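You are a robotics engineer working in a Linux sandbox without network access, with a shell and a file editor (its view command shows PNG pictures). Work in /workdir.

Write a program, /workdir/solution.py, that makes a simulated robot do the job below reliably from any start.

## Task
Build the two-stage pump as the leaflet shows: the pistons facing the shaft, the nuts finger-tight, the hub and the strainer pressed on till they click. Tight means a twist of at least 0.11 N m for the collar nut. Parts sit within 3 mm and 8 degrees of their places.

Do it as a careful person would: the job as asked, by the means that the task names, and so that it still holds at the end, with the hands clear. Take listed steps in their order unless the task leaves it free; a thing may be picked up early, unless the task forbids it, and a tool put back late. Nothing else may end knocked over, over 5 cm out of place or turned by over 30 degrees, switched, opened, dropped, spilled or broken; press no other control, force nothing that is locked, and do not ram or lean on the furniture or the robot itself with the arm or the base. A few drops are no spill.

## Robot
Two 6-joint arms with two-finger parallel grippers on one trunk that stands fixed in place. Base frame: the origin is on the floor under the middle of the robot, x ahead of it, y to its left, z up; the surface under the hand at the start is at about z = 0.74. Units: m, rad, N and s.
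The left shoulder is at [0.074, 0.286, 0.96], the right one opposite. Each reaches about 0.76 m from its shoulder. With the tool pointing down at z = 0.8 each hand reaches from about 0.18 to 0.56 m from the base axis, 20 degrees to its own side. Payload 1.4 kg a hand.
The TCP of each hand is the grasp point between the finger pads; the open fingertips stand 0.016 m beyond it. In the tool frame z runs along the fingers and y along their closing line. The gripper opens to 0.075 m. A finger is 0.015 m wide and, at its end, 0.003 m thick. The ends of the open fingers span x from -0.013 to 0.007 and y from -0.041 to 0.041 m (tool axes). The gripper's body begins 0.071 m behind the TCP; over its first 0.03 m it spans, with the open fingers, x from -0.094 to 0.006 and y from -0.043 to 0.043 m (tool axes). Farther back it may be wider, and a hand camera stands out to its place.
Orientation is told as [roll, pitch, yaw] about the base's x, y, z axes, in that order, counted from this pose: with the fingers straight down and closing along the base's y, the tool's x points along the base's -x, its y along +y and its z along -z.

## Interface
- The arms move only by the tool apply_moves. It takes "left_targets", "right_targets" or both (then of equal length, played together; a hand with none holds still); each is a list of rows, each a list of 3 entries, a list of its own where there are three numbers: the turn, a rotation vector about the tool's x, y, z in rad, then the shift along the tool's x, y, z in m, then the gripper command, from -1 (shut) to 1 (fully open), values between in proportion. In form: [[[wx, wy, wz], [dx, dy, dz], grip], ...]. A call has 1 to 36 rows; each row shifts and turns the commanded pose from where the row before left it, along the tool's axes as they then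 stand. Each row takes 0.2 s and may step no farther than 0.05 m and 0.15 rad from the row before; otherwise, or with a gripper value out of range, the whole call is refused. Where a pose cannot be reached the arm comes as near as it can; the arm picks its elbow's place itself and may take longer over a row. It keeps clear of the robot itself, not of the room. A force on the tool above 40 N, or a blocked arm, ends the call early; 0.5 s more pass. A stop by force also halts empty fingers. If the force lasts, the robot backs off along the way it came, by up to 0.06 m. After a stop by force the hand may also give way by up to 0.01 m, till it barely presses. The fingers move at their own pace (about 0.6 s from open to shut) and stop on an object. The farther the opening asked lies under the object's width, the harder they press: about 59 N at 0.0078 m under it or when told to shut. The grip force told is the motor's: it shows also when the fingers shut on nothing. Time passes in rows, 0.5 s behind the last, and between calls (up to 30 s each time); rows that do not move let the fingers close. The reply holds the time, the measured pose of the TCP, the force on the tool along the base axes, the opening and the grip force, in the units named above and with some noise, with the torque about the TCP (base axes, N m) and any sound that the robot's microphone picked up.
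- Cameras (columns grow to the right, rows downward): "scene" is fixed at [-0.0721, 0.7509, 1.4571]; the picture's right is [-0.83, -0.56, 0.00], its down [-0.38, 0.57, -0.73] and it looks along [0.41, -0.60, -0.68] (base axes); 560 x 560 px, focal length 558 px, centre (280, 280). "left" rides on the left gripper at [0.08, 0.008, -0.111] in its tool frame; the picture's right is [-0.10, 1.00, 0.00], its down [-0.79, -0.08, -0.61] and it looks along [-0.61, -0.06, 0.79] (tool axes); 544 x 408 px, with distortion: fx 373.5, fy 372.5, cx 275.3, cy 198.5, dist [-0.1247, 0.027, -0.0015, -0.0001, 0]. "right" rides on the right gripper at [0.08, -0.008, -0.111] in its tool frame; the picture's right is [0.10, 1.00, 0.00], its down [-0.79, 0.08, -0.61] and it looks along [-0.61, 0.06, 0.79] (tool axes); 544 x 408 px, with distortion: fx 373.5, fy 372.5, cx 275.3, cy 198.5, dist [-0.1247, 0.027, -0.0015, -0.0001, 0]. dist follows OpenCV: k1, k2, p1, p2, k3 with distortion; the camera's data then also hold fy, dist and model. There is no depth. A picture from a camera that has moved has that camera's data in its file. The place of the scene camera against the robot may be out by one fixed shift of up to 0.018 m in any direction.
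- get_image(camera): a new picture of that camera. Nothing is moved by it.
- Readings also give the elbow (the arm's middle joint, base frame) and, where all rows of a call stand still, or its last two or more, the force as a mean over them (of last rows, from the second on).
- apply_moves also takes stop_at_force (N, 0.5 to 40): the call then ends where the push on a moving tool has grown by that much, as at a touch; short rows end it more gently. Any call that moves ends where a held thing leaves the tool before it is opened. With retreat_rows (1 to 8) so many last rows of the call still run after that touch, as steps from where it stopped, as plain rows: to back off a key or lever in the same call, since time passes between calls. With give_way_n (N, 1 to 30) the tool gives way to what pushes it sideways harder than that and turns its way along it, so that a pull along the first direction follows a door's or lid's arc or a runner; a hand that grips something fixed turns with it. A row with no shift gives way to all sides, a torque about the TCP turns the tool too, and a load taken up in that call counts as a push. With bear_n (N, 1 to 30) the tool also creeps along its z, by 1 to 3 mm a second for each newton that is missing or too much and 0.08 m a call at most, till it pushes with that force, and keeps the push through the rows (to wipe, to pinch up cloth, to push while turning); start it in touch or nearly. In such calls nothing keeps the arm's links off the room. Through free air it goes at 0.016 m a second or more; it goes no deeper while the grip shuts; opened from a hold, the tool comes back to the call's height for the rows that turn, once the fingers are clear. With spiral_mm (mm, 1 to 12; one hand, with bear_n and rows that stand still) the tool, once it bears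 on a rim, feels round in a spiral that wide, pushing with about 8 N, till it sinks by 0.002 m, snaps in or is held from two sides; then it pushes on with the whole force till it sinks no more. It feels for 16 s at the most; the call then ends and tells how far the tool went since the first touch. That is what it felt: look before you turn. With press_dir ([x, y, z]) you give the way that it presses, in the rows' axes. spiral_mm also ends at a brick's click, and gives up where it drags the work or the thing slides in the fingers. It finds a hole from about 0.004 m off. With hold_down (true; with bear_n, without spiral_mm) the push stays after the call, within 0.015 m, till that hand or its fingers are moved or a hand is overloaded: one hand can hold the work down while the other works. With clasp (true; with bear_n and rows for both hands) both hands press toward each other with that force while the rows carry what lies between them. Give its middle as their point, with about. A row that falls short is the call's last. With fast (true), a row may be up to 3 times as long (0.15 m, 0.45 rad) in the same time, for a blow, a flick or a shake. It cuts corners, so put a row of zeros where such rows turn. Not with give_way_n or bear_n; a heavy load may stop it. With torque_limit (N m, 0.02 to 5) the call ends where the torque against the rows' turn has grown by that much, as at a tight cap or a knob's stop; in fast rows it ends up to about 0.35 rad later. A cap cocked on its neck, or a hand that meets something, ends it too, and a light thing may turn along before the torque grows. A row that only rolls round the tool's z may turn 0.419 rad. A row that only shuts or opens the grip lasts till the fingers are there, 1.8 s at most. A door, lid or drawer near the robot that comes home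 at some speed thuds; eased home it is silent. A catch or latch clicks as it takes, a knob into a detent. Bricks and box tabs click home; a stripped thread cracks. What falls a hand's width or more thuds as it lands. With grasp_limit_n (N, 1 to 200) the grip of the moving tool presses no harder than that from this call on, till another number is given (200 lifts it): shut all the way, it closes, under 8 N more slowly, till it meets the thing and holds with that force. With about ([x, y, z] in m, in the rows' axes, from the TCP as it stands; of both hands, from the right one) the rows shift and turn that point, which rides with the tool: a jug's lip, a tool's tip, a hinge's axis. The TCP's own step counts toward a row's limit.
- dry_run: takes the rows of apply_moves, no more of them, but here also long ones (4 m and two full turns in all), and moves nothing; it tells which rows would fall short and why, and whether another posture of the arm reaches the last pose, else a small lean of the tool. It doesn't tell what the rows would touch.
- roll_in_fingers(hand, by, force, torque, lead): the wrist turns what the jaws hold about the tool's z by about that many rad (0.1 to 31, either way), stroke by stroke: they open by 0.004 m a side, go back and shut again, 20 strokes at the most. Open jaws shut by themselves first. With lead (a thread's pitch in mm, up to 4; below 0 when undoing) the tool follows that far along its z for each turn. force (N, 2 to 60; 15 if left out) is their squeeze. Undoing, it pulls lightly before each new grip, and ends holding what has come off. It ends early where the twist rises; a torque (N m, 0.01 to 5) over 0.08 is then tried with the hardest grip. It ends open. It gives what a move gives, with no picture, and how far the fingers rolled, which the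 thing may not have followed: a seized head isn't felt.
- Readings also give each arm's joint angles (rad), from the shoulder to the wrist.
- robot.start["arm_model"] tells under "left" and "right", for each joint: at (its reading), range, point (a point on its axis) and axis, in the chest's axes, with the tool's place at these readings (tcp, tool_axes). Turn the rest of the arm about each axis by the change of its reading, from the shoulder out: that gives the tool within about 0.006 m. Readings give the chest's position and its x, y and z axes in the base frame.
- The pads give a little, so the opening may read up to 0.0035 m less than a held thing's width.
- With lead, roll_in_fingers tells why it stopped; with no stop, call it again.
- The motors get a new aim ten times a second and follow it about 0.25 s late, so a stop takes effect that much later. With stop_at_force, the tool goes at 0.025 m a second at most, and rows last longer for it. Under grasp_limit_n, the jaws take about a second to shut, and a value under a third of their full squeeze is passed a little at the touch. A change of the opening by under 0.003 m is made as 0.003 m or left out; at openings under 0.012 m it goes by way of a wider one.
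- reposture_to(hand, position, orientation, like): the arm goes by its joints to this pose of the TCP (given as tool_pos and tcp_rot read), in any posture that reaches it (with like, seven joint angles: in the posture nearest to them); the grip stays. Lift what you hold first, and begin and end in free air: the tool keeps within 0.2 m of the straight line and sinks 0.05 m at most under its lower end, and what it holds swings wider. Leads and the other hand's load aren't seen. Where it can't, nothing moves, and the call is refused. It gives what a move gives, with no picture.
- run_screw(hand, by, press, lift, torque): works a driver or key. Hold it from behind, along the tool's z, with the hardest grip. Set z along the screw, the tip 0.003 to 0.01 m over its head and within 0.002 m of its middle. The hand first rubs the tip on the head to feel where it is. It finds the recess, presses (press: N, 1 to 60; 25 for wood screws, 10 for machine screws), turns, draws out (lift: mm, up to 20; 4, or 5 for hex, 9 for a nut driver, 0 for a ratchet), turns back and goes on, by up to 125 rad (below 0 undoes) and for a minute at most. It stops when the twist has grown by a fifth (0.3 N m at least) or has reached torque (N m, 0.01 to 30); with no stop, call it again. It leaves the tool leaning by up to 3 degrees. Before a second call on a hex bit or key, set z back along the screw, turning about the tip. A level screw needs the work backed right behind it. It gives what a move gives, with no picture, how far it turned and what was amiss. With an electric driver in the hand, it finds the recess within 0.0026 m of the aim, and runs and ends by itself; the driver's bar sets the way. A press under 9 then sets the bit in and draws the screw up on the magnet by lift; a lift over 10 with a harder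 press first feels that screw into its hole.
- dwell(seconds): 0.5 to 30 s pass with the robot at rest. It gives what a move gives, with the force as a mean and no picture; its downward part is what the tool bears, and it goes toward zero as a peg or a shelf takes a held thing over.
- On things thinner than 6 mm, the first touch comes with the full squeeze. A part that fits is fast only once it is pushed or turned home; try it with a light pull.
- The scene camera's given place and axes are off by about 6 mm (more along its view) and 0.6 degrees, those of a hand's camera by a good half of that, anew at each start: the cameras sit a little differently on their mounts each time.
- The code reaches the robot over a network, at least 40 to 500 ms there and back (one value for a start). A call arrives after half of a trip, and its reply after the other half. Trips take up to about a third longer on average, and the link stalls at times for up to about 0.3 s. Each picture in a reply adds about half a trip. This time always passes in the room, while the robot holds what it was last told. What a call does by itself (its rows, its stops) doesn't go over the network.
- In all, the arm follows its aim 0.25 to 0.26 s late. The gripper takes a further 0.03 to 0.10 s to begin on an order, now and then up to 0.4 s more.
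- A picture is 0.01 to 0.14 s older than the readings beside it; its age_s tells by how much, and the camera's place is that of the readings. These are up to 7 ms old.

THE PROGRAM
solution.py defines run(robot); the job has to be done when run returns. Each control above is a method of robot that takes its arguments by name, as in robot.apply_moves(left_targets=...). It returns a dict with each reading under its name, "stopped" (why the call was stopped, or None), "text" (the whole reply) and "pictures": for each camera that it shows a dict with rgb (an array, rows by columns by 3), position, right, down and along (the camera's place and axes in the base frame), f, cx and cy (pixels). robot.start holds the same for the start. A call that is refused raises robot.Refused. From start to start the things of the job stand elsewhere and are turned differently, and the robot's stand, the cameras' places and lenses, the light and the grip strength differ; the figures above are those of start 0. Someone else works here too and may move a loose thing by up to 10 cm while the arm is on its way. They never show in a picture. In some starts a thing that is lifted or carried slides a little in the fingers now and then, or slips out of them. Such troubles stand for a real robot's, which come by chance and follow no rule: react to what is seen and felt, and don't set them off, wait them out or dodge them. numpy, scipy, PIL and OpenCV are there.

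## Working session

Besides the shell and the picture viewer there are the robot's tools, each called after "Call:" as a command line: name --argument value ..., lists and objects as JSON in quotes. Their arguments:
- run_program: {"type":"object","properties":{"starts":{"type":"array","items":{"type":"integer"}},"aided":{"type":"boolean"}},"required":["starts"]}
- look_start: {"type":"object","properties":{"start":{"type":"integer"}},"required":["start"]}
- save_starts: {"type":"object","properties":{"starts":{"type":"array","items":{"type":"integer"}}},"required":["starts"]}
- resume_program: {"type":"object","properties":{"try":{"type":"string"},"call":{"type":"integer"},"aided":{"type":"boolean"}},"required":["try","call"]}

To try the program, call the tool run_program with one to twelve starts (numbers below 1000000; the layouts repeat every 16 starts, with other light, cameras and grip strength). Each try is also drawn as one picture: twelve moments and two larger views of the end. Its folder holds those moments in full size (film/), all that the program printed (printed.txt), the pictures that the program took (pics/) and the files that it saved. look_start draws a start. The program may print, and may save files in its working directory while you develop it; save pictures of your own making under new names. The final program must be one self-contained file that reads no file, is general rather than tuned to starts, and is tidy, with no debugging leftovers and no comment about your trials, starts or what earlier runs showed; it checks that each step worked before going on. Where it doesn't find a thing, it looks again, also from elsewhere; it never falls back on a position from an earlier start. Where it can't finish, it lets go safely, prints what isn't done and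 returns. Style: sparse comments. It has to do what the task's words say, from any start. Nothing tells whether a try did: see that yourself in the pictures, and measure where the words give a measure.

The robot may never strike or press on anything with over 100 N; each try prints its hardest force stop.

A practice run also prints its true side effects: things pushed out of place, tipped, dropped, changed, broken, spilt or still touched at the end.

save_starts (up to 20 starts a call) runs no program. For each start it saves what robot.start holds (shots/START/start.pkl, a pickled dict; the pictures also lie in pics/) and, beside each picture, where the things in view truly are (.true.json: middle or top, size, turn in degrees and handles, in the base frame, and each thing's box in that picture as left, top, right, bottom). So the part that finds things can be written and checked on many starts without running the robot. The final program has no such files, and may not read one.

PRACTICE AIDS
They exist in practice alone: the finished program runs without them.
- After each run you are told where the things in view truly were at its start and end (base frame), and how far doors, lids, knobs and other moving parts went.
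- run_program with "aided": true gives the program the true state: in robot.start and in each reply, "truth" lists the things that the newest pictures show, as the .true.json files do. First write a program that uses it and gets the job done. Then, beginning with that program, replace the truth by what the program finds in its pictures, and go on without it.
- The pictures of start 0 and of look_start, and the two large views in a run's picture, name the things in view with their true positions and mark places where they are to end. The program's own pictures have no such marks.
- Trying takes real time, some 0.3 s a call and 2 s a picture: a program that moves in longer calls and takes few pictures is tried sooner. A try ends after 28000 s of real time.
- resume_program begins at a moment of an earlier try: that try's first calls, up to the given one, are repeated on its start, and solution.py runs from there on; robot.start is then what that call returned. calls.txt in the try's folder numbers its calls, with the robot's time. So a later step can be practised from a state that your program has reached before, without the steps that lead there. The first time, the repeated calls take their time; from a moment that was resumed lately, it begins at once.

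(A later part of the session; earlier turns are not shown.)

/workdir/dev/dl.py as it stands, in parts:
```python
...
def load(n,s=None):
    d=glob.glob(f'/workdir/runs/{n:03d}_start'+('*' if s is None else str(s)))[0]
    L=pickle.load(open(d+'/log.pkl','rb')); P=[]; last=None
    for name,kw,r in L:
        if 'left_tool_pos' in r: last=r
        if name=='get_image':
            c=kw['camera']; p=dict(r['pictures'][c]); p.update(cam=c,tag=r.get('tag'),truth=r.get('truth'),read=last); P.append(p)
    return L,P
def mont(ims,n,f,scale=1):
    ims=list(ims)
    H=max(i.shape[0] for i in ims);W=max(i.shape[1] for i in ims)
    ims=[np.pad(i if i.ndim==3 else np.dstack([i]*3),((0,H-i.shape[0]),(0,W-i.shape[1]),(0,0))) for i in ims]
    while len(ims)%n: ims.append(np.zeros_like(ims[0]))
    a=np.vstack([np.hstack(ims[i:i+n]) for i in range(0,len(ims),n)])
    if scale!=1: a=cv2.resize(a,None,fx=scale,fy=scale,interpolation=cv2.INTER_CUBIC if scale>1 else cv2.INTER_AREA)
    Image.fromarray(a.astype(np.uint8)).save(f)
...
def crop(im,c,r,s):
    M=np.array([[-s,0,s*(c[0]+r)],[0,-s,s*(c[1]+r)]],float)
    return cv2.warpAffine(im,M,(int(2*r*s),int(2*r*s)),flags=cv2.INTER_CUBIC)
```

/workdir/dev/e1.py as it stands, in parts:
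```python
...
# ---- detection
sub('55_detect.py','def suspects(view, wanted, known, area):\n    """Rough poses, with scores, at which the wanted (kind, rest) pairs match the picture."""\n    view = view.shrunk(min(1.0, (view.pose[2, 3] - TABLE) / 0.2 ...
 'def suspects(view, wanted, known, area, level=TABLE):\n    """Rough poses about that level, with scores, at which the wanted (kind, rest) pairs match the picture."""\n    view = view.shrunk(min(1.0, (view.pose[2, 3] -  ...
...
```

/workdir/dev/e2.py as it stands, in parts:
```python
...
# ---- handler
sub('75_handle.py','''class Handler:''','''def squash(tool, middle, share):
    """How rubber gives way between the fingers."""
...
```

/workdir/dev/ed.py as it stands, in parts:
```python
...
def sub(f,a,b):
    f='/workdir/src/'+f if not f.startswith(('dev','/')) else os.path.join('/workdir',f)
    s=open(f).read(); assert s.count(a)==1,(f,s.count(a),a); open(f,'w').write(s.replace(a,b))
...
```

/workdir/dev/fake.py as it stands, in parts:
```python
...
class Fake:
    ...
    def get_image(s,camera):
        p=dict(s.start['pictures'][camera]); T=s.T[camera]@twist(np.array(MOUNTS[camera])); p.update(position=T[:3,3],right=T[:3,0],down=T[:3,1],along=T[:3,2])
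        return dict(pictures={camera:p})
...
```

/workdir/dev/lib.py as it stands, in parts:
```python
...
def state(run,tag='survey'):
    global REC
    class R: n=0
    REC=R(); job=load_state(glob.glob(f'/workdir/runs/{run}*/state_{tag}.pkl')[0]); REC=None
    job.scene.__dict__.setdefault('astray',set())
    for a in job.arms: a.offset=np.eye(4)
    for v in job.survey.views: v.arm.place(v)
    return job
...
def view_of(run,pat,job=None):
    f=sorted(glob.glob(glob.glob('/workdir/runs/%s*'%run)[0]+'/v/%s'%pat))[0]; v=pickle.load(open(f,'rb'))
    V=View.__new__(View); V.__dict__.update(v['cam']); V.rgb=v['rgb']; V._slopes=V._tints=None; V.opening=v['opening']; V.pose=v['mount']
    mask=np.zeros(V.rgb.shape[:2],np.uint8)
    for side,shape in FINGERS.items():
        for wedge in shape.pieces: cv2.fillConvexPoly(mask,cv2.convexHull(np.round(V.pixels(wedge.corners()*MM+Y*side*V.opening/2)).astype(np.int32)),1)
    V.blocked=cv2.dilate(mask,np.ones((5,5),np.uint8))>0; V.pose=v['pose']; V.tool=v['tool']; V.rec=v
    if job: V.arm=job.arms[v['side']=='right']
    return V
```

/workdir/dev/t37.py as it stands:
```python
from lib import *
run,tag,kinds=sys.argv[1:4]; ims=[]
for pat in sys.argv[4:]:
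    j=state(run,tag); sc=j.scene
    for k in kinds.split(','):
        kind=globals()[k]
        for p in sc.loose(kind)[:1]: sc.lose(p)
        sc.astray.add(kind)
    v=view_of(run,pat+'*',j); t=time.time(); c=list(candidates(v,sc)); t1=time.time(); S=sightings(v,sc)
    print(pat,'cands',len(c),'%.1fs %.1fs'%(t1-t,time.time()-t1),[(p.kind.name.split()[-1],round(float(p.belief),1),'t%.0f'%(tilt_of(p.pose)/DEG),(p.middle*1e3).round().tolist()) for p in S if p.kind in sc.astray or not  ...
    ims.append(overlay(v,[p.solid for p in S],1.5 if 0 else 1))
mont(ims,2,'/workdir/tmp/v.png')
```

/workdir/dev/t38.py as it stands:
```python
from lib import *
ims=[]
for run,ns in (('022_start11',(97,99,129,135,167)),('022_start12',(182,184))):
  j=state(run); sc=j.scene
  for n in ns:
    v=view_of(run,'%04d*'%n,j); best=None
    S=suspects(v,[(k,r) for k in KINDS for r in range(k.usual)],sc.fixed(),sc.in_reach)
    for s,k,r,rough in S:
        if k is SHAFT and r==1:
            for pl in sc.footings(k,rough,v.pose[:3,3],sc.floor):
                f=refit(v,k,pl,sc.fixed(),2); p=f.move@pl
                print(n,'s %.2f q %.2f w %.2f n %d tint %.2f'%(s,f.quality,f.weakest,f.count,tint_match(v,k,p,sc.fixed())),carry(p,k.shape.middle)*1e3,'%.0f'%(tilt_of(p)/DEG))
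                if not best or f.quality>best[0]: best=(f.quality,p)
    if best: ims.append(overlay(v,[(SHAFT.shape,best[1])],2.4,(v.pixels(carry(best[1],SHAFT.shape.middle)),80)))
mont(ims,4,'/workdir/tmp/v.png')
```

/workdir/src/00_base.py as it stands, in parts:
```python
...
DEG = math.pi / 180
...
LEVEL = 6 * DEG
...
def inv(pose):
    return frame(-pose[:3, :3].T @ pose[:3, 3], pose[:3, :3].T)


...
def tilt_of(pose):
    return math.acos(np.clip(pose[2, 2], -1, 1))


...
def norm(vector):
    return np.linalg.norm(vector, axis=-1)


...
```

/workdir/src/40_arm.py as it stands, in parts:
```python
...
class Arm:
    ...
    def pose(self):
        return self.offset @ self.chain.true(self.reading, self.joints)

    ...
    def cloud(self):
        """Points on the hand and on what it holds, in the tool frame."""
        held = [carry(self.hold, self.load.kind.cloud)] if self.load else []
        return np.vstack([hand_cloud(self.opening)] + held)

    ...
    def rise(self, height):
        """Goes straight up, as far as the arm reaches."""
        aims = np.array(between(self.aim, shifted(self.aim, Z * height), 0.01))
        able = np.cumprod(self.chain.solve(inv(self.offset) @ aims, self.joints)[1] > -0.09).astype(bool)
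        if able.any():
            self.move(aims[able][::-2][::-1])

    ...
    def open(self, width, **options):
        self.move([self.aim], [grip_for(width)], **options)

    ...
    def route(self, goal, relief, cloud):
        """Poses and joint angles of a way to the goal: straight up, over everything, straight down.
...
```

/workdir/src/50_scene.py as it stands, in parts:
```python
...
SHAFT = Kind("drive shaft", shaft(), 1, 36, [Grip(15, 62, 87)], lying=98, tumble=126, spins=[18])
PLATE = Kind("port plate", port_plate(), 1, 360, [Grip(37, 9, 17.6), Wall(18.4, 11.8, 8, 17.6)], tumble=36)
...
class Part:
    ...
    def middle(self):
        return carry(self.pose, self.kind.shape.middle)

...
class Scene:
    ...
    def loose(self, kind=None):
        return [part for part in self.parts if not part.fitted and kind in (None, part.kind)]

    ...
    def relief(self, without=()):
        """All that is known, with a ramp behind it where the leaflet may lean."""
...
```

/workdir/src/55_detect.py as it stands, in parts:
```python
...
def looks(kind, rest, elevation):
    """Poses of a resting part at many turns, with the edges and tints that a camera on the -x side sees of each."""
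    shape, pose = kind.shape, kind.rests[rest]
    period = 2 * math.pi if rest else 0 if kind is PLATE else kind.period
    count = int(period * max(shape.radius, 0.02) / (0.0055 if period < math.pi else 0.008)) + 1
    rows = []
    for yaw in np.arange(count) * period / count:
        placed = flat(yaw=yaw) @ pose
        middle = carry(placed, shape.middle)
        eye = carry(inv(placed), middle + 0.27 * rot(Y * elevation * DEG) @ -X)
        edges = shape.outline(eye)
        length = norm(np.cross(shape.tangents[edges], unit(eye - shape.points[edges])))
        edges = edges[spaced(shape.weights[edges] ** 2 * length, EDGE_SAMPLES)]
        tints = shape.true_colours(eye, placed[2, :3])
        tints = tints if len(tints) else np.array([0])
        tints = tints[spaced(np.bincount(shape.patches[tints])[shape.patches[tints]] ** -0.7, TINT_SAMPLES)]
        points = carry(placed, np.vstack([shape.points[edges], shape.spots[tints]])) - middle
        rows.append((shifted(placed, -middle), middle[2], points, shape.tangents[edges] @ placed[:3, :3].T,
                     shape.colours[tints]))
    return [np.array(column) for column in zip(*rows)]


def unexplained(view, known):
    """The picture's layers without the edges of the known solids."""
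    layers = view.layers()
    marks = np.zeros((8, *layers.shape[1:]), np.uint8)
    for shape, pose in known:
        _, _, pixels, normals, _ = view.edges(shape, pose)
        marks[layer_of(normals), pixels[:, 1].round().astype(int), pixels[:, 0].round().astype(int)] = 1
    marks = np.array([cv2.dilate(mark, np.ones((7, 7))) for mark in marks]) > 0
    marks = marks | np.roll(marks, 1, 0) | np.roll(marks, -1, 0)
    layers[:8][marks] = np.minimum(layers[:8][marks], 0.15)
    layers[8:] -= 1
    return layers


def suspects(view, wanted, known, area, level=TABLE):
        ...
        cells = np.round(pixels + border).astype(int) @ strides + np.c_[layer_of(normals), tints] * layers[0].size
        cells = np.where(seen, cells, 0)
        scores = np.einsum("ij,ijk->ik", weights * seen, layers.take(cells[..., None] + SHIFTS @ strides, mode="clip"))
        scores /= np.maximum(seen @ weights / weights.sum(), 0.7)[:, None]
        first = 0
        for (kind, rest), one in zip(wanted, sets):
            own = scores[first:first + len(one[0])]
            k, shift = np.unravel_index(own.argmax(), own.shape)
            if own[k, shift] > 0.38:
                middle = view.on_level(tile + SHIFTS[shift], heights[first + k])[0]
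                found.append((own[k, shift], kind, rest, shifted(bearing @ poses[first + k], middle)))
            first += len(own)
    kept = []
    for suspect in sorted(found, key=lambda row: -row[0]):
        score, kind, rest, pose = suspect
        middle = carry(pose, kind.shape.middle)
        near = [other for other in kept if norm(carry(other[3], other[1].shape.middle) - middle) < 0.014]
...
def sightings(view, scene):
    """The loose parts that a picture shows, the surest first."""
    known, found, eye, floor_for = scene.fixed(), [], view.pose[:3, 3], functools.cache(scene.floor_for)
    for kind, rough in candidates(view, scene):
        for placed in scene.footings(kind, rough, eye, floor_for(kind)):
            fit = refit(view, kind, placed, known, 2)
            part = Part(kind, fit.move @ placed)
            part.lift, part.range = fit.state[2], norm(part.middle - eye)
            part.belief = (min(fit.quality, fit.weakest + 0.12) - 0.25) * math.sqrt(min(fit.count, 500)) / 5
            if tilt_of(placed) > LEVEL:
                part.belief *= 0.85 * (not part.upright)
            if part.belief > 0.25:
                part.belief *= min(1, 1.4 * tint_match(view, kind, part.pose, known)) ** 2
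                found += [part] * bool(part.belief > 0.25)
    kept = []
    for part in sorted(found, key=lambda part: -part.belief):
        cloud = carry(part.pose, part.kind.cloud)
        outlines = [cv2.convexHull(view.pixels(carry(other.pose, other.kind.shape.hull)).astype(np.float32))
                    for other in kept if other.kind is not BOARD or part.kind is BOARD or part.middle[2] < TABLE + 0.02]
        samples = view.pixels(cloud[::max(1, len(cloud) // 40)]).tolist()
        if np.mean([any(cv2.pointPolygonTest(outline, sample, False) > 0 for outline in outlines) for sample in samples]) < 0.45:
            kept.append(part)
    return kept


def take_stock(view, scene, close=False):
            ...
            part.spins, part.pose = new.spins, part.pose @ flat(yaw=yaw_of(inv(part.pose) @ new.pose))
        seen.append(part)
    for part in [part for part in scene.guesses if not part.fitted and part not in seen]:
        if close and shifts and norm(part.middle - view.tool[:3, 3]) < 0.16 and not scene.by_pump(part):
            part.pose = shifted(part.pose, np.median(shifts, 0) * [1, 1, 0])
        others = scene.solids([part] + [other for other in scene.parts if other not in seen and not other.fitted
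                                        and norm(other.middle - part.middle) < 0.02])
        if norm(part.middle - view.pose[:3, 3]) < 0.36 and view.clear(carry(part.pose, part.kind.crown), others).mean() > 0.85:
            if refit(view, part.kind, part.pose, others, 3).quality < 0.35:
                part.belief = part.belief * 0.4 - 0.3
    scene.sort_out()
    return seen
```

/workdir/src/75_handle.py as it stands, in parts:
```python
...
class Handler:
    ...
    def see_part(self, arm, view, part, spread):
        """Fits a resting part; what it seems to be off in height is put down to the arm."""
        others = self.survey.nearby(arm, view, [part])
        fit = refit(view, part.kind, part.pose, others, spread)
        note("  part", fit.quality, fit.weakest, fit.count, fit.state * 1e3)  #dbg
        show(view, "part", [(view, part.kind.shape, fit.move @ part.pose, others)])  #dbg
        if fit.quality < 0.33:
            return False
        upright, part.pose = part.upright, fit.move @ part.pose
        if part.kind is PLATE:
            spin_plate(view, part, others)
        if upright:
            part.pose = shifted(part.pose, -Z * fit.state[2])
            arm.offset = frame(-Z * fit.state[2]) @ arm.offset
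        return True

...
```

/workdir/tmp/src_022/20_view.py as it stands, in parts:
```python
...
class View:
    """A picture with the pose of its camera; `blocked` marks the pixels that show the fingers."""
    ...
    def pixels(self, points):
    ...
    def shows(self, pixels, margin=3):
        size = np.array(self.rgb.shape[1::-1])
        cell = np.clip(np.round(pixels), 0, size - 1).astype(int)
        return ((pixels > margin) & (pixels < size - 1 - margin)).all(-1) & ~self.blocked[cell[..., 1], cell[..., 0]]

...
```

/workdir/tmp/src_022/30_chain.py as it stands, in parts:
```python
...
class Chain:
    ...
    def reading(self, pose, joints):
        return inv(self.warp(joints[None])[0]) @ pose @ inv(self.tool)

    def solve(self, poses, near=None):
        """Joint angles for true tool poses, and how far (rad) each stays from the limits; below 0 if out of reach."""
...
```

View /workdir/tmp/v.png

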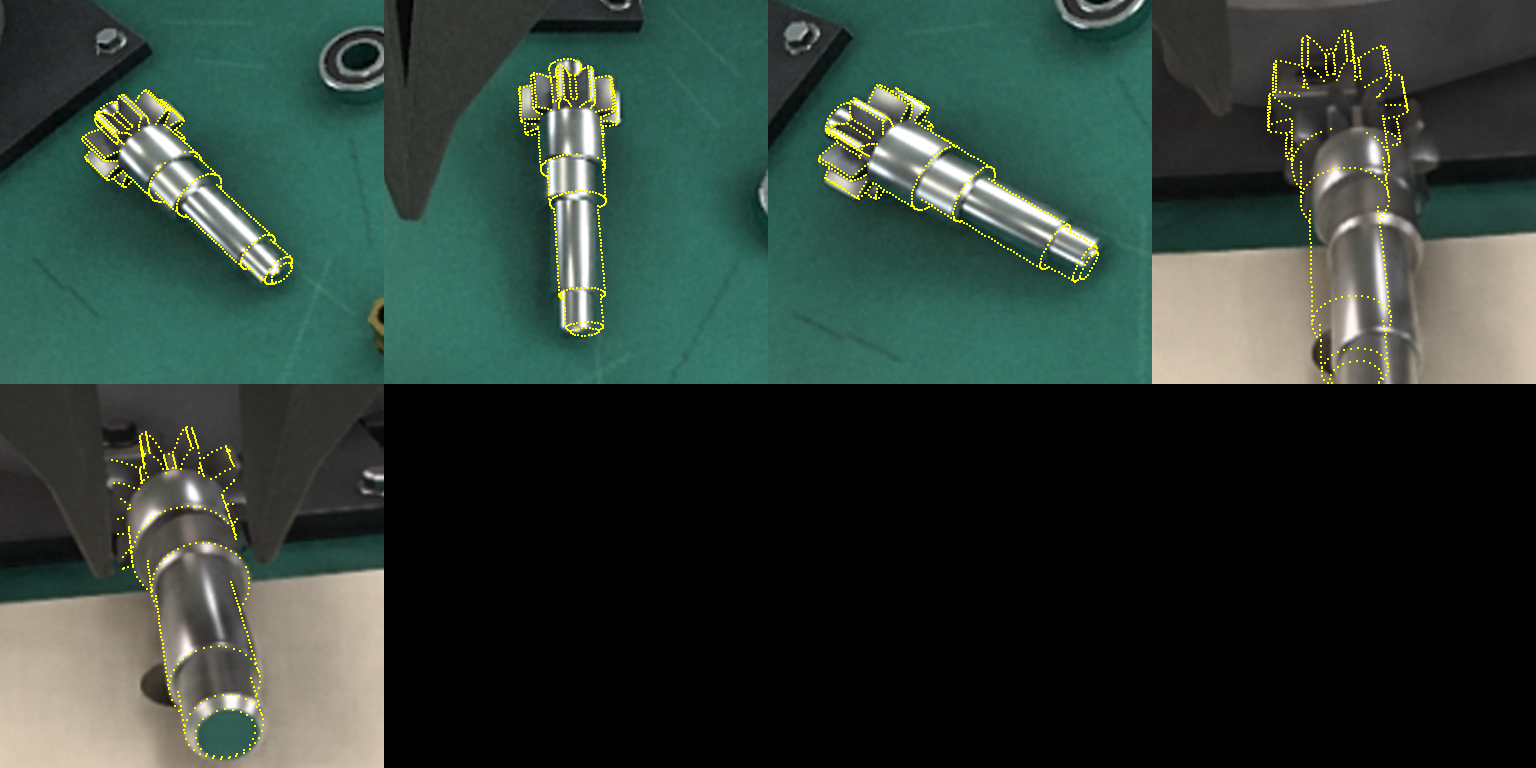

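```bash
cd /workdir/dev && cat > e4.py <<'E'
from ed import *
sub('55_detect.py','''    count = int(period * max(shape.radius, 0.02) / (0.0055 if period < math.pi else 0.008)) + 1
''','''    step = 0.0055 if period < math.pi else 0.004 if (kind, rest) == (SHAFT, 1) else 0.008
    count = int(period * max(shape.radius, 0.02) / step) + 1
''')
sub('55_detect.py','if own[k, shift] > 0.38:','if own[k, shift] > 0.38 - glare(kind, rest):')
sub('55_detect.py','''def unexplained(''','''def glare(kind, lying):
    """A lying shaft mirrors the mat, so less of its outline shows."""
    return 0.06 * bool(kind is SHAFT and lying)


def unexplained(''')
sub('55_detect.py','''            part.belief = (min(fit.quality, fit.weakest + 0.12) - 0.25) * math.sqrt(min(fit.count, 500)) / 5
            if tilt_of(placed) > LEVEL:
                part.belief *= 0.85 * (not part.upright)
''','''            match = min(fit.quality, fit.weakest + 0.12) + glare(kind, tilt_of(placed) > 1)
            part.belief = (match - 0.25) * math.sqrt(min(fit.count, 500)) / 5
            if tilt_of(placed) > LEVEL:
                part.belief *= 0.9 * (not part.upright)
''')
sub('55_detect.py','.quality < 0.35:','.quality < 0.35 - glare(part.kind, not part.upright):')
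sub('75_handle.py','if fit.quality < 0.33:','if fit.quality < 0.33 - glare(part.kind, not part.upright) / 2:')
E
python e4.py; python t38.py;  (for k in PISTON NUT SPACER; do echo $k; python t37.py 022_start12 survey $k 0063*stock 0393*stock 0397*stock 0401*stock 0405*stock 0409*stock 0416*stock 2>&1 | tail -7; done > ../tmp/a.txt &  for k in STRAINER CARRIER PLATE; do echo $k; python t37.py 022_start12 survey $k 0395*stock 0399*stock 0403*stock 0407*stock 0411*stock 0413*stock 0418*stock 2>&1 | tail -7; done > ../tmp/b.txt; wait; cat ../tmp/a.txt ../tmp/b.txt | cut -c1-250)
```

```text
97 s 0.48 q 0.36 w 0.34 n 400 tint 0.92 [ 449.27 -178.97  753.26] 98
99 s 0.45 q 0.39 w 0.35 n 381 tint 0.95 [ 447.35 -179.91  754.71] 98
99 s 0.45 q 0.25 w 0.08 n 343 tint 1.00 [ 646.79 -110.25  752.06] 101
99 s 0.39 q 0.30 w 0.23 n 333 tint 0.95 [ 447.42 -161.74  753.67] 110
99 s 0.37 q 0.28 w 0.20 n 245 tint 0.29 [ 448.51 -121.87  754.08] 92
129 s 0.47 q 0.39 w 0.33 n 396 tint 0.80 [ 449.49 -179.19  753.32] 97
129 s 0.35 q 0.19 w 0.13 n 382 tint 0.86 [ 444.36 -161.82  753.11] 103
135 s 0.37 q 0.43 w 0.40 n 367 tint 0.75 [ 448.41 -180.8   751.61] 97
167 s 0.38 q 0.18 w 0.12 n 201 tint 1.00 [657.55 -20.26 754.39] 101
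167 s 0.37 q 0.29 w 0.20 n 348 tint 0.97 [ 449.17 -155.8   753.16] 96
182 s 0.39 q 0.19 w 0.15 n 362 tint 1.00 [504.32 135.17 771.52] 101
182 s 0.38 q 0.19 w 0.15 n 260 tint 1.00 [498.47 165.05 770.09] 103
184 s 0.41 q 0.42 w 0.39 n 293 tint 1.00 [498.73 150.97 770.27] 91
184 s 0.36 q 0.17 w 0.08 n 319 tint 1.00 [ 774.51 -114.17  751.55] 97
184 s 0.35 q 0.18 w 0.15 n 219 tint 1.00 [504.5  104.92 760.56] 101
184 s 0.35 q 0.13 w 0.11 n 229 tint 1.00 [503.09 124.79 772.32] 98
PISTON
0063*stock cands 22 11.0s 4.0s [('element', 1.4, 't0', [300.0, -282.0, 753.0])]
0393*stock cands 20 2.1s 3.2s [('element', 0.5, 't110', [268.0, 486.0, 753.0])]
0397*stock cands 2 0.5s 0.4s []
0401*stock cands 8 1.4s 1.8s []
0405*stock cands 9 2.0s 3.3s [('strainer', 0.8, 't86', [635.0, 328.0, 759.0])]
0409*stock cands 13 4.0s 5.6s [('carrier', 1.7, 't0', [535.0, 376.0, 750.0]), ('strainer', 0.6, 't89', [636.0, 327.0, 758.0])]
0416*stock cands 29 10.3s 8.0s [('element', 1.1, 't0', [299.0, -281.0, 753.0]), ('element', 1.1, 't0', [280.0, -405.0, 753.0]), ('shaft', 0.3, 't103', [226.0, -494.0, 752.0])]
NUT
0063*stock cands 20 4.5s 1.8s [('nut', 0.9, 't0', [361.0, -293.0, 748.0]), ('nut', 0.6, 't0', [320.0, -143.0, 748.0])]
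0393*stock cands 12 1.0s 1.6s []
0397*stock cands 2 0.3s 0.3s []
0401*stock cands 7 1.2s 1.2s []
0405*stock cands 6 1.4s 1.7s [('strainer', 0.8, 't86', [635.0, 328.0, 759.0])]
0409*stock cands 9 1.8s 2.5s [('carrier', 1.7, 't0', [535.0, 376.0, 750.0]), ('strainer', 0.6, 't89', [636.0, 327.0, 758.0])]
0416*stock cands 26 4.4s 4.3s [('nut', 0.8, 't0', [361.0, -292.0, 748.0]), ('nut', 0.5, 't0', [320.0, -142.0, 749.0]), ('shaft', 0.3, 't103', [226.0, -494.0, 752.0])]
SPACER
0063*stock cands 17 4.0s 1.9s [('spacer', 1.0, 't0', [516.0, -318.0, 744.0])]
0393*stock cands 8 0.7s 1.0s []
0397*stock cands 2 0.3s 0.4s []
0401*stock cands 16 0.7s 1.5s []
0405*stock cands 8 1.2s 1.6s [('strainer', 0.8, 't86', [635.0, 328.0, 759.0])]
0409*stock cands 6 1.5s 1.7s [('carrier', 1.7, 't0', [535.0, 376.0, 750.0]), ('strainer', 0.6, 't89', [636.0, 327.0, 758.0])]
0416*stock cands 13 3.7s 3.1s [('shaft', 0.3, 't103', [226.0, -494.0, 752.0])]
STRAINER
0395*stock cands 4 12.5s 3.5s []
0399*stock cands 4 2.1s 1.6s [('carrier', 1.7, 't0', [533.0, 375.0, 753.0])]
0403*stock cands 3 2.0s 2.9s [('shaft', 0.4, 't102', [403.0, 199.0, 773.0])]
0407*stock cands 6 1.2s 1.4s []
0411*stock cands 6 2.8s 3.7s [('strainer', 0.3, 't149', [504.0, -8.0, 814.0])]
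0413*stock cands 13 2.5s 5.3s []
0418*stock cands 1 0.5s 0.5s []
CARRIER
0395*stock cands 4 28.6s 5.8s []
0399*stock cands 18 7.7s 6.2s [('carrier', 1.7, 't0', [533.0, 375.0, 753.0])]
0403*stock cands 3 3.2s 3.7s [('shaft', 0.4, 't102', [403.0, 199.0, 773.0])]
0407*stock cands 6 1.8s 2.0s []
0411*stock cands 1 4.6s 4.6s []
0413*stock cands 12 3.5s 4.6s []
0418*stock cands 1 0.6s 0.5s []
PLATE
0395*stock cands 4 12.9s 2.5s []
0399*stock cands 4 1.4s 0.8s [('carrier', 1.7, 't0', [533.0, 375.0, 753.0])]
0403*stock cands 3 1.2s 1.7s [('shaft', 0.4, 't102', [403.0, 199.0, 773.0])]
0407*stock cands 6 0.8s 0.8s []
0411*stock cands 2 1.0s 1.2s []
0413*stock cands 12 1.3s 4.1s []
0418*stock cands 1 0.4s 0.4s []
```

```bash
cd /workdir/dev && cat > t39.py <<'E'
from lib import *
for tag in ('survey','2','3'):
    j=state('022_start12',tag); print(tag,[(p.kind.name.split()[-1],(p.middle*1e3).round().tolist()) for p in j.scene.parts if p.middle[1]>.15])
E
python t39.py; grep -n -A14 "STATE 2" ../runs/022_start12/log.txt | cut -c1-150; sed -n '/^23[0-9] /,/^246 /p' ../runs/022_start12/mycalls.txt | grep -v lead | cut -c1-200
```

```text
survey [('board', [503.0, 179.0, 750.0]), ('carrier', [534.0, 399.0, 750.0]), ('plate', [367.0, 407.0, 749.0]), ('strainer', [517.0, 265.0, 766.0]), ('shaft', [497.0, 155.0, 774.0])]
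2 [('board', [505.0, 177.0, 750.0]), ('carrier', [534.0, 399.0, 750.0]), ('strainer', [518.0, 263.0, 766.0]), ('plate', [367.0, 407.0, 749.0])]
3 [('board', [505.0, 177.0, 750.0]), ('carrier', [534.0, 399.0, 750.0]), ('strainer', [518.0, 263.0, 766.0])]
105: 231 STATE 2 real 380 s sim 497
106- 231 port plate left 1.9 True tool [25.1 -0.0] [0.367 0.407 0.749] 37
107- 234   seen bearing carrier port plate suction strainer [2.9 1.2 -0.0 0.0 -0.0 20.7]
108- 236   part 0.598 0.579 544 [-0.2 -0.5 4.2 0.0 -0.0 0.0]
109- 241   closed 37.4 37 [-0.1 -0.2 -0.2 -2.1 -3.3 -0.1] [0.8 -2.2 2.5]
110- 243   held 0.661 502 [-0.7 0.1 -0.5 3.6 -3.7 -4.6] wide 0.663 [-0.7 0.1 -0.5 4.4 -3.8 -5.6]
111- 245   pump 0.592 105 [0.3 0.4 0.5 -3.3 -1.3 3.1] [0.6 0.7 0.6 5.9 4.4 5.0]
112- 245   held 0.63 502 [-0.4 -0.0 0.2 2.5 1.2 -11.0] wide 0.631 [-0.4 -0.1 0.2 3.1 1.4 -11.7]
113- 245   align [4.9 -3.8 3.0 -15.3 -15.6 5.8]
114- 248   pump 0.658 99.4 [0.4 0.3 0.4 -2.7 0.7 0.8] [0.6 0.6 0.7 5.7 4.8 6.1]
115- 248   held 0.629 502 [-0.0 -0.0 0.0 1.0 0.7 -3.5] wide 0.629 [-0.0 -0.0 0.0 1.3 0.8 -4.1]
116- 248   align [0.4 -0.3 1.3 -1.9 1.3 8.2]
117- 251   pump 0.593 89.9 [0.5 -0.1 -0.6 2.4 4.7 -3.7] [0.8 0.8 0.5 5.7 4.9 5.3]
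118- 251   held 0.627 495 [0.0 -0.0 0.0 -0.3 -0.6 -1.9] wide 0.627 [0.0 -0.0 0.0 -0.4 -0.6 -1.9]
119- 251   align [0.3 0.3 0.1 2.2 -1.2 -5.2]
230 apply_moves right rows 6 {} cpu 0.09 wall 0.80 sim 2.4 | [0.4968, 0.003, 0.8862] [3.0, 1.3, -0.1] [-0.02, 0.04, 0.0] op 0.075 |  
231 get_image  rows 0 {'camera': 'right'} cpu 0.00 wall 0.91 sim 0.0 | None None None op None |  
232 apply_moves right rows 22 {} cpu 0.30 wall 2.28 sim 5.7 | [0.2301, -0.5177, 0.9546] [0.2, 0.6, -0.4] [-0.04, -0.02, 0.0] op 0.075 |  
233 apply_moves left rows 17 {} cpu 0.01 wall 1.59 sim 4.0 | [0.3427, 0.4077, 0.798] [-0.6, 0.2, 0.2] [0.0, 0.02, 0.02] op 0.075 |  
234 get_image  rows 0 {'camera': 'left'} cpu 0.00 wall 0.79 sim 0.0 | None None None op None |  
235 apply_moves left rows 4 {} cpu 0.67 wall 0.88 sim 2.5 | [0.3486, 0.407, 0.7693] [0.1, 0.2, 0.6] [0.01, 0.0, -0.01] op 0.046 |  
236 get_image  rows 0 {'camera': 'left'} cpu 0.00 wall 0.73 sim 0.0 | None None None op None |  
237 apply_moves left rows 1 {} cpu 0.12 wall 0.42 sim 1.2 | [0.3475, 0.4093, 0.7716] [0.1, 0.0, -1.5] [0.05, -0.03, 0.01] op 0.046 |  
238 apply_moves left rows 1 {} cpu 0.00 wall 0.37 sim 0.9 | [0.348, 0.4088, 0.7739] [0.4, 0.1, -1.1] [0.06, -0.01, 0.02] op 0.046 |  
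239 apply_moves left rows 2 {'stop_at_force': 7} cpu 0.00 wall 0.50 sim 1.2 | [0.3471, 0.4074, 0.7606] [-1.1, -0.4, 1.3] [-0.01, -0.03, 0.04] op 0.046 |  
240 apply_moves left rows 1 {'stop_at_force': 7} cpu 0.00 wall 0.38 sim 0.9 | [0.3476, 0.4087, 0.7596] [0.3, -0.6, -0.3] [0.03, -0.02, 0.02] op 0.046 |  
241 apply_moves left rows 1 {} cpu 0.00 wall 0.67 sim 1.1 | [0.3476, 0.4089, 0.7595] [0.8, -2.2, 2.5] [0.31, 0.16, 0.09] op 0.0374 |  
242 apply_moves left rows 1 {} cpu 0.00 wall 0.71 sim 0.8 | [0.3442, 0.4082, 0.7685] [-0.8, -0.5, -2.9] [0.02, 0.01, 0.04] op 0.0374 |  
243 get_image  rows 0 {'camera': 'left'} cpu 0.00 wall 0.83 sim 0.0 | None None None op None |  
244 apply_moves left rows 23 {} cpu 0.23 wall 4.16 sim 5.8 | [0.4965, 0.0144, 0.8873] [-4.1, 2.2, -3.5] [0.01, 0.02, 0.05] op 0.0374 |  
245 get_image  rows 0 {'camera': 'left'} cpu 0.00 wall 0.86 sim 0.0 | None None None op None |  
246 apply_moves left rows 1 {} cpu 0.21 wall 0.84 sim 1.4 | [0.5013, 0.0118, 0.8885] [-2.2, 2.0, -3.6] [0.03, 0.01, 0.02] op 0.0374 |  
```

```bash
cd /workdir && ls runs/022_start12 runs/022_start12/film; cd dev; python - <<'E'
from dl import *
fs=sorted(glob.glob('/workdir/runs/022_start12/film/*'))
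ims=[]
for f in fs[:12]:
    im=cv2.imread(f)[...,::-1].copy(); print(im.shape,f.split('/')[-1],end=' ')
    im=cv2.resize(im,None,fx=380/im.shape[1],fy=380/im.shape[1],interpolation=cv2.INTER_AREA); ims.append(im)
mont(ims,4,'/workdir/tmp/v.png')
E
```

```text
runs/022_start12:
calls.txt
film
film.png
log.txt
mycalls.txt
pics
printed.txt
solution.py
state_1.pkl
state_2.pkl
state_3.pkl
state_cal.pkl
state_survey.pkl
v

runs/022_start12/film:
00_0s.png
01_45s.png
02_69s.png
03_127s.png
04_168s.png
05_242s.png
06_303s.png
07_426s.png
08_524s.png
09_719s.png
10_844s.png
11_981s.png
(400, 640, 3) 00_0s.png (400, 640, 3) 01_45s.png (400, 640, 3) 02_69s.png (400, 640, 3) 03_127s.png (400, 640, 3) 04_168s.png (400, 640, 3) 05_242s.png (400, 640, 3) 06_303s.png (400, 640, 3) 07_426s.png (400, 640, 3) 08_524s.png (400, 640, 3) 09_719s.png (400, 640, 3) 10_844s.png (400, 640, 3) 11_981s.png 
```

View /workdir/tmp/v.png

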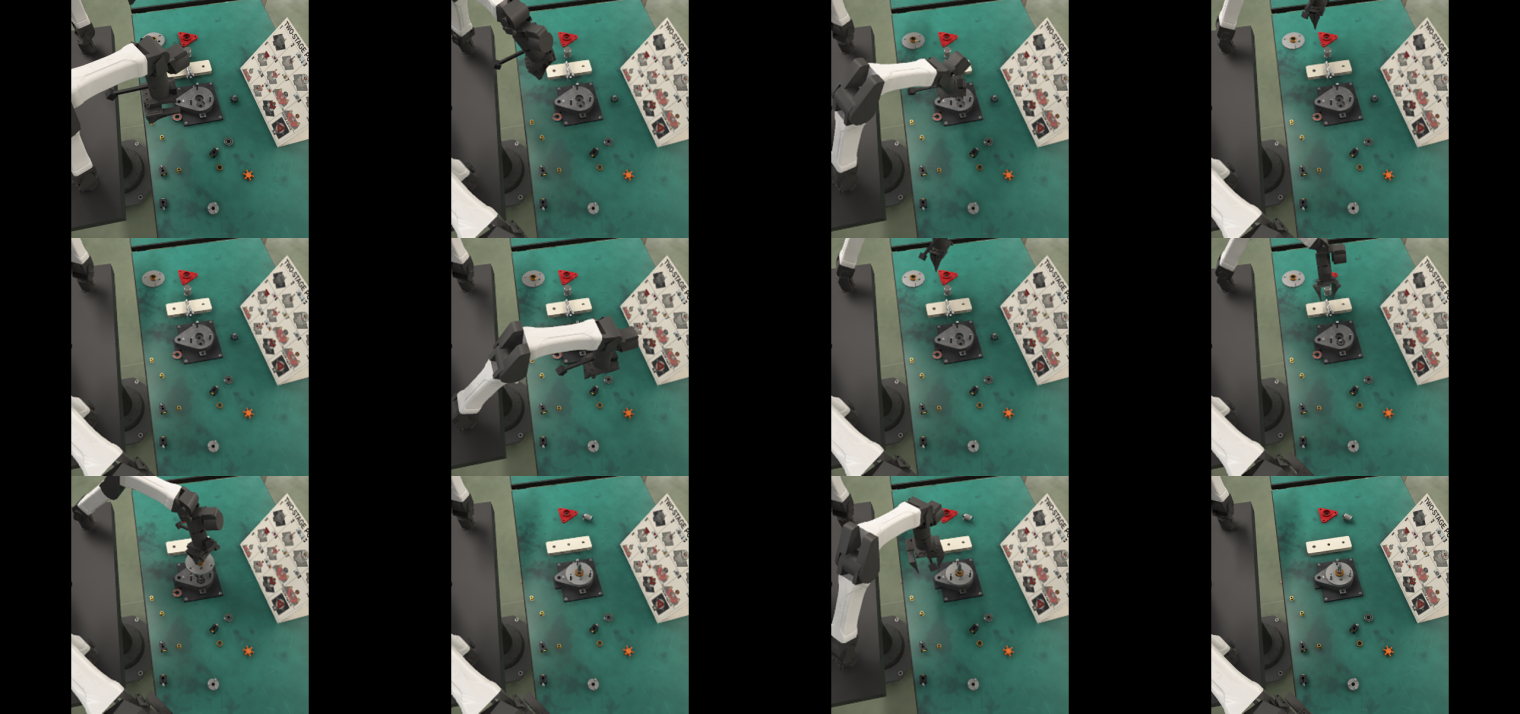

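```bash
cd /workdir && sed -n '243,246p' runs/022_start12/calls.txt | cut -c1-300; cd tmp/old && cat > r.py <<'E'
from lib import *
j=state('022_start12','2'); sc=j.scene; arm=j.arms[0]
v=view_of('022_start12','0243*held',j) if 0 else view_of('022_start12','0243*',j)
v2=view_of('022_start12','0245*held*',j)
part=sc.loose(PLATE)[0]; arm.load=part; arm.hold=inv(v.tool)@v.rec['solids'][0][1]; arm.opening=.0374
start=v.tool; (arm.joints,),_=arm.chain.solve(start); arm.command=arm.chain.reading(start,arm.joints)
goal=v2.tool; rel=sc.relief([part]); poses,joints,up=arm.route(goal,rel,arm.cloud())
for p,q in zip(poses,joints):
    h=p@arm.hold; print((h[:3,3]*1e3).round(),'tilt %.1f'%(tilt_of(h)/DEG),'clear %.0f'%(-rel.rise(p[None],arm.cloud(),1.5)[0]*1e3),q.round(2))
print([(p.kind.name,p.belief,p.pose[:3,3]) for p in sc.parts if p.middle[1]>.2])
E
python r.py
```

```text
243 515.9 s get_image
244 521.5 s apply_moves
245 521.7 s get_image
246 522.9 s apply_moves
[367. 408. 749.] tilt 0.1 clear 9 [-0.42  0.36  2.39  0.05  1.41 -0.25]
[367. 408. 749.] tilt 0.1 clear 9 [-0.42  0.36  2.39  0.05  1.41 -0.25]
[388. 398. 754.] tilt 0.2 clear 14 [-0.37  0.39  2.3   0.1   1.4  -0.26]
[409. 386. 759.] tilt 0.2 clear 19 [-0.32  0.42  2.22  0.15  1.4  -0.27]
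[429. 372. 764.] tilt 0.3 clear 24 [-0.27  0.45  2.14  0.21  1.39 -0.28]
[448. 356. 770.] tilt 0.4 clear 22 [-0.22  0.48  2.06  0.26  1.39 -0.29]
[465. 338. 795.] tilt 0.5 clear 47 [-0.17  0.47  1.95  0.38  1.38 -0.31]
[481. 318. 801.] tilt 0.5 clear 8 [-0.12  0.5   1.86  0.44  1.37 -0.32]
[496. 297. 807.] tilt 0.6 clear 14 [-0.07  0.54  1.78  0.49  1.37 -0.33]
[508. 275. 807.] tilt 0.7 clear 14 [-0.02  0.58  1.7   0.52  1.36 -0.34]
[519. 251. 807.] tilt 0.7 clear 15 [ 0.03  0.62  1.63  0.55  1.36 -0.35]
[527. 226. 807.] tilt 0.8 clear 15 [ 0.08  0.67  1.56  0.59  1.35 -0.36]
[534. 201. 813.] tilt 0.8 clear 22 [ 0.13  0.7   1.47  0.64  1.35 -0.37]
[538. 174. 820.] tilt 0.9 clear 59 [ 0.18  0.73  1.39  0.7   1.34 -0.38]
[540. 148. 826.] tilt 0.9 clear 65 [ 0.23  0.76  1.31  0.75  1.34 -0.39]
[540. 121. 837.] tilt 1.0 clear 70 [ 0.28  0.79  1.22  0.82  1.33 -0.4 ]
[537.  94. 843.] tilt 1.0 clear 57 [ 0.33  0.82  1.13  0.87  1.33 -0.42]
[532.  67. 863.] tilt 1.0 clear 28 [ 0.38  0.85  1.    0.98  1.32 -0.43]
[525.  40. 870.] tilt 1.1 clear 8 [ 0.43  0.88  0.91  1.04  1.32 -0.44]
[516.  15. 876.] tilt 1.1 clear 14 [ 0.48  0.92  0.82  1.09  1.31 -0.45]
[504. -11. 876.] tilt 1.2 clear 14 [ 0.53  0.95  0.75  1.13  1.31 -0.46]
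[504. -11. 876.] tilt 1.2 clear 14 [ 0.53  0.95  0.75  1.13  1.31 -0.46]
[504. -11. 864.] tilt 1.2 clear 3 [ 0.53  0.95  0.81  1.08  1.31 -0.46]
[('bearing carrier', 5, array([0.54, 0.39, 0.74])), ('suction strainer', 5, array([0.52, 0.26, 0.74])), ('port plate', 5, array([0.37, 0.41, 0.74]))]
```

```bash
cd /workdir/dev && cat > t40.py <<'E'
from lib import *
d=glob.glob('/workdir/runs/%s*'%sys.argv[1])[0]; spot=np.array(eval(sys.argv[2])); ims=[]; last=-1
for f in sorted(glob.glob(d+'/v/*')):
    n=int(f.split('/')[-1][:4])
    if n<int(sys.argv[3]) or n==last: continue
    v=pickle.load(open(f,'rb')); V=View.__new__(View); V.pose=v['pose']; V.__dict__.update(v['cam']); u=V.pixels(spot); z=((spot-v['pose'][:3,3])@v['pose'][:3,:3])[2]
    if 0<u[0]<544 and 0<u[1]<290 and z>0.05 and norm(spot-v['pose'][:3,3])<.6:
        last=n; im=crop(v['rgb'],u,110,1.3); cv2.putText(im,f.split('/')[-1][:9]+' %.2f'%norm(spot-v['pose'][:3,3]),(3,12),0,.4,(255,80,255),1); ims.append(im)
mont(ims[:10],5,'/workdir/tmp/v.png'); print(len(ims))
E
python t40.py 022_start12 "(.52,.32,.76)" 225; sed -n '/STATE 3/,$p' ../runs/022_start12/log.txt | grep -v "  pump\|align" | head -24 | cut -c1-170
```

```text
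15
 259 STATE 3 real 413 s sim 540
 259 eccentric bearing right 4.48 False tool [0.000 0.000] [0.400 -0.065 0.747] 12.2
 262   seen eccentric bearing collar nut collar nut [0.0 2.0 0.0 -0.0 0.0 0.0]
 264   part 0.61 0.565 291 [-0.499 0.148 -0.276 0.000 0.000 -0.000]
 267 TROUBLE the fingers meet something by the eccentric bearing
 268 eccentric bearing right 4.47 False tool [-0.000 -0.000] [0.399 -0.063 0.747] 12.2
 270   seen eccentric bearing collar nut [0.811 -1.475 0.000 -0.000 -0.000 0.000]
 272   part 0.651 0.635 283 [0.2 -0.3 -1.6 -0.0 -0.0 0.0]
 275 TROUBLE the fingers meet something by the eccentric bearing
 276 eccentric bearing left 4.51 False tool [0.000 -0.000] [0.401 -0.065 0.747] 12.2
 279   seen eccentric bearing collar nut [0.271 -0.383 0.000 0.000 0.000 -0.000]
 281   part 0.626 0.605 269 [0.415 0.085 -0.097 -0.000 0.000 -0.000]
 288 TROUBLE the fingers meet something by the eccentric bearing
 289 eccentric bearing right 4.61 False tool [0.000 0.000] [0.401 -0.065 0.747] 12.2
 292   seen eccentric bearing piston element collar nut [-0.069 1.464 -0.000 0.000 -0.000 -0.000]
 294   part 0.591 0.563 273 [-0.898 0.581 -0.548 -0.000 -0.000 0.000]
 296 TROUBLE the fingers meet something by the eccentric bearing
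 297 eccentric bearing right 4.66 False tool [-0.000 -0.000] [0.400 -0.063 0.747] 12.2
 300   seen eccentric bearing collar nut suction strainer [-0.229 0.408 -0.000 0.000 0.000 0.000]
 302   part 0.56 0.488 287 [0.055 -0.493 -0.768 0.000 0.000 -0.000]
 306 TROUBLE the fingers meet something by the eccentric bearing
 307 eccentric bearing left 4.76 False tool [13.9 -0.0] [0.400 -0.063 0.747] 12.2
 311   seen eccentric bearing piston element collar nut collar nut [0.014 -1.086 0.000 -0.000 -0.000 -0.000]
 313   part 0.59 0.561 280 [-0.155 -0.253 -0.028 -0.000 -0.000 0.000]
```

View /workdir/tmp/v.png

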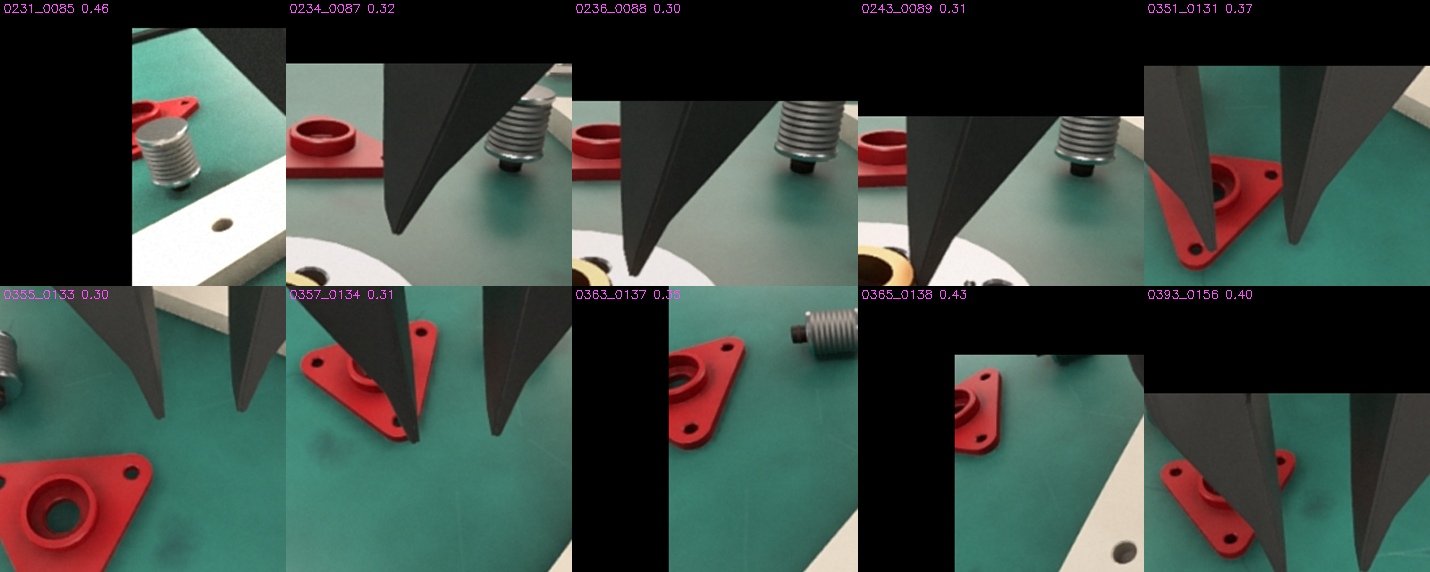

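```bash
cd /workdir && cat > solution.py <<'E'
def run(robot):
    robot.get_image(camera="scene")
E
```

```text
(no output)
```

Call:
resume_program --try "022_start12" --call 244

```text
start 12: the program ran to its end; ended at 522 s after 1 calls; force stops 0; side effects: tp plate is still touched; picture: runs/023_start12/film.png
truly, at the start (base frame, m): drive shaft middle [0.486, 0.17, 0.771], turned -178.0 degrees; idler gear middle [0.654, -0.015, 0.761], turned -80.0 degrees; port plate middle [0.348, 0.415, 0.749], turned -23.0 degrees; eccentric bearing middle [0.394, -0.054, 0.747], turned 55.0 degrees; piston element middle [0.287, -0.397, 0.753], turned 85.0 degrees; piston element middle [0.302, -0.274, 0.753], turned -80.0 degrees; piston element middle [0.512, -0.24, 0.753], turned -139.0 degrees; bearing carrier middle [0.53, 0.399, 0.749], turned -177.0 degrees; shaft bearing middle [0.579, -0.204, 0.745], turned -141.0 degrees; bronze spacer middle [0.517, -0.302, 0.745], turned -131.0 degrees; drive spider middle [0.617, -0.351, 0.745], turned 123.0 degrees; collar nut middle [0.285, -0.057, 0.748], turned 138.0 degrees; collar nut middle [0.363, -0.283, 0.748], turned 98.0 degrees; collar nut middle [0.318, -0.135, 0.748], turned 137.0 degrees; coupling hub middle [0.458, -0.443, 0.752], turned 50.0 degrees; suction strainer middle [0.501, 0.279, 0.766], turned -10.0 degrees
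truly, at the end (base frame, m): drive shaft middle [0.5, 0.0, 0.811], turned -84.0 degrees; idler gear middle [0.5, -0.03, 0.781], turned -79.0 degrees; port plate middle [0.495, 0.004, 0.871], turned -90.0 degrees; eccentric bearing middle [0.394, -0.054, 0.747], turned 55.0 degrees; piston element middle [0.287, -0.397, 0.753], turned 85.0 degrees; piston element middle [0.302, -0.274, 0.753], turned -80.0 degrees; piston element middle [0.512, -0.24, 0.753], turned -139.0 degrees; bearing carrier middle [0.53, 0.399, 0.749], turned -177.0 degrees; shaft bearing middle [0.579, -0.204, 0.745], turned -141.0 degrees; bronze spacer middle [0.517, -0.302, 0.745], turned -131.0 degrees; drive spider middle [0.617, -0.351, 0.745], turned 123.0 degrees; collar nut middle [0.285, -0.057, 0.748], turned 138.0 degrees; collar nut middle [0.363, -0.283, 0.748], turned 98.0 degrees; collar nut middle [0.318, -0.135, 0.748], turned 137.0 degrees; coupling hub middle [0.458, -0.443, 0.752], turned 50.0 degrees; gear board middle [0.49, 0.19, 0.75], turned -90.0 degrees
```

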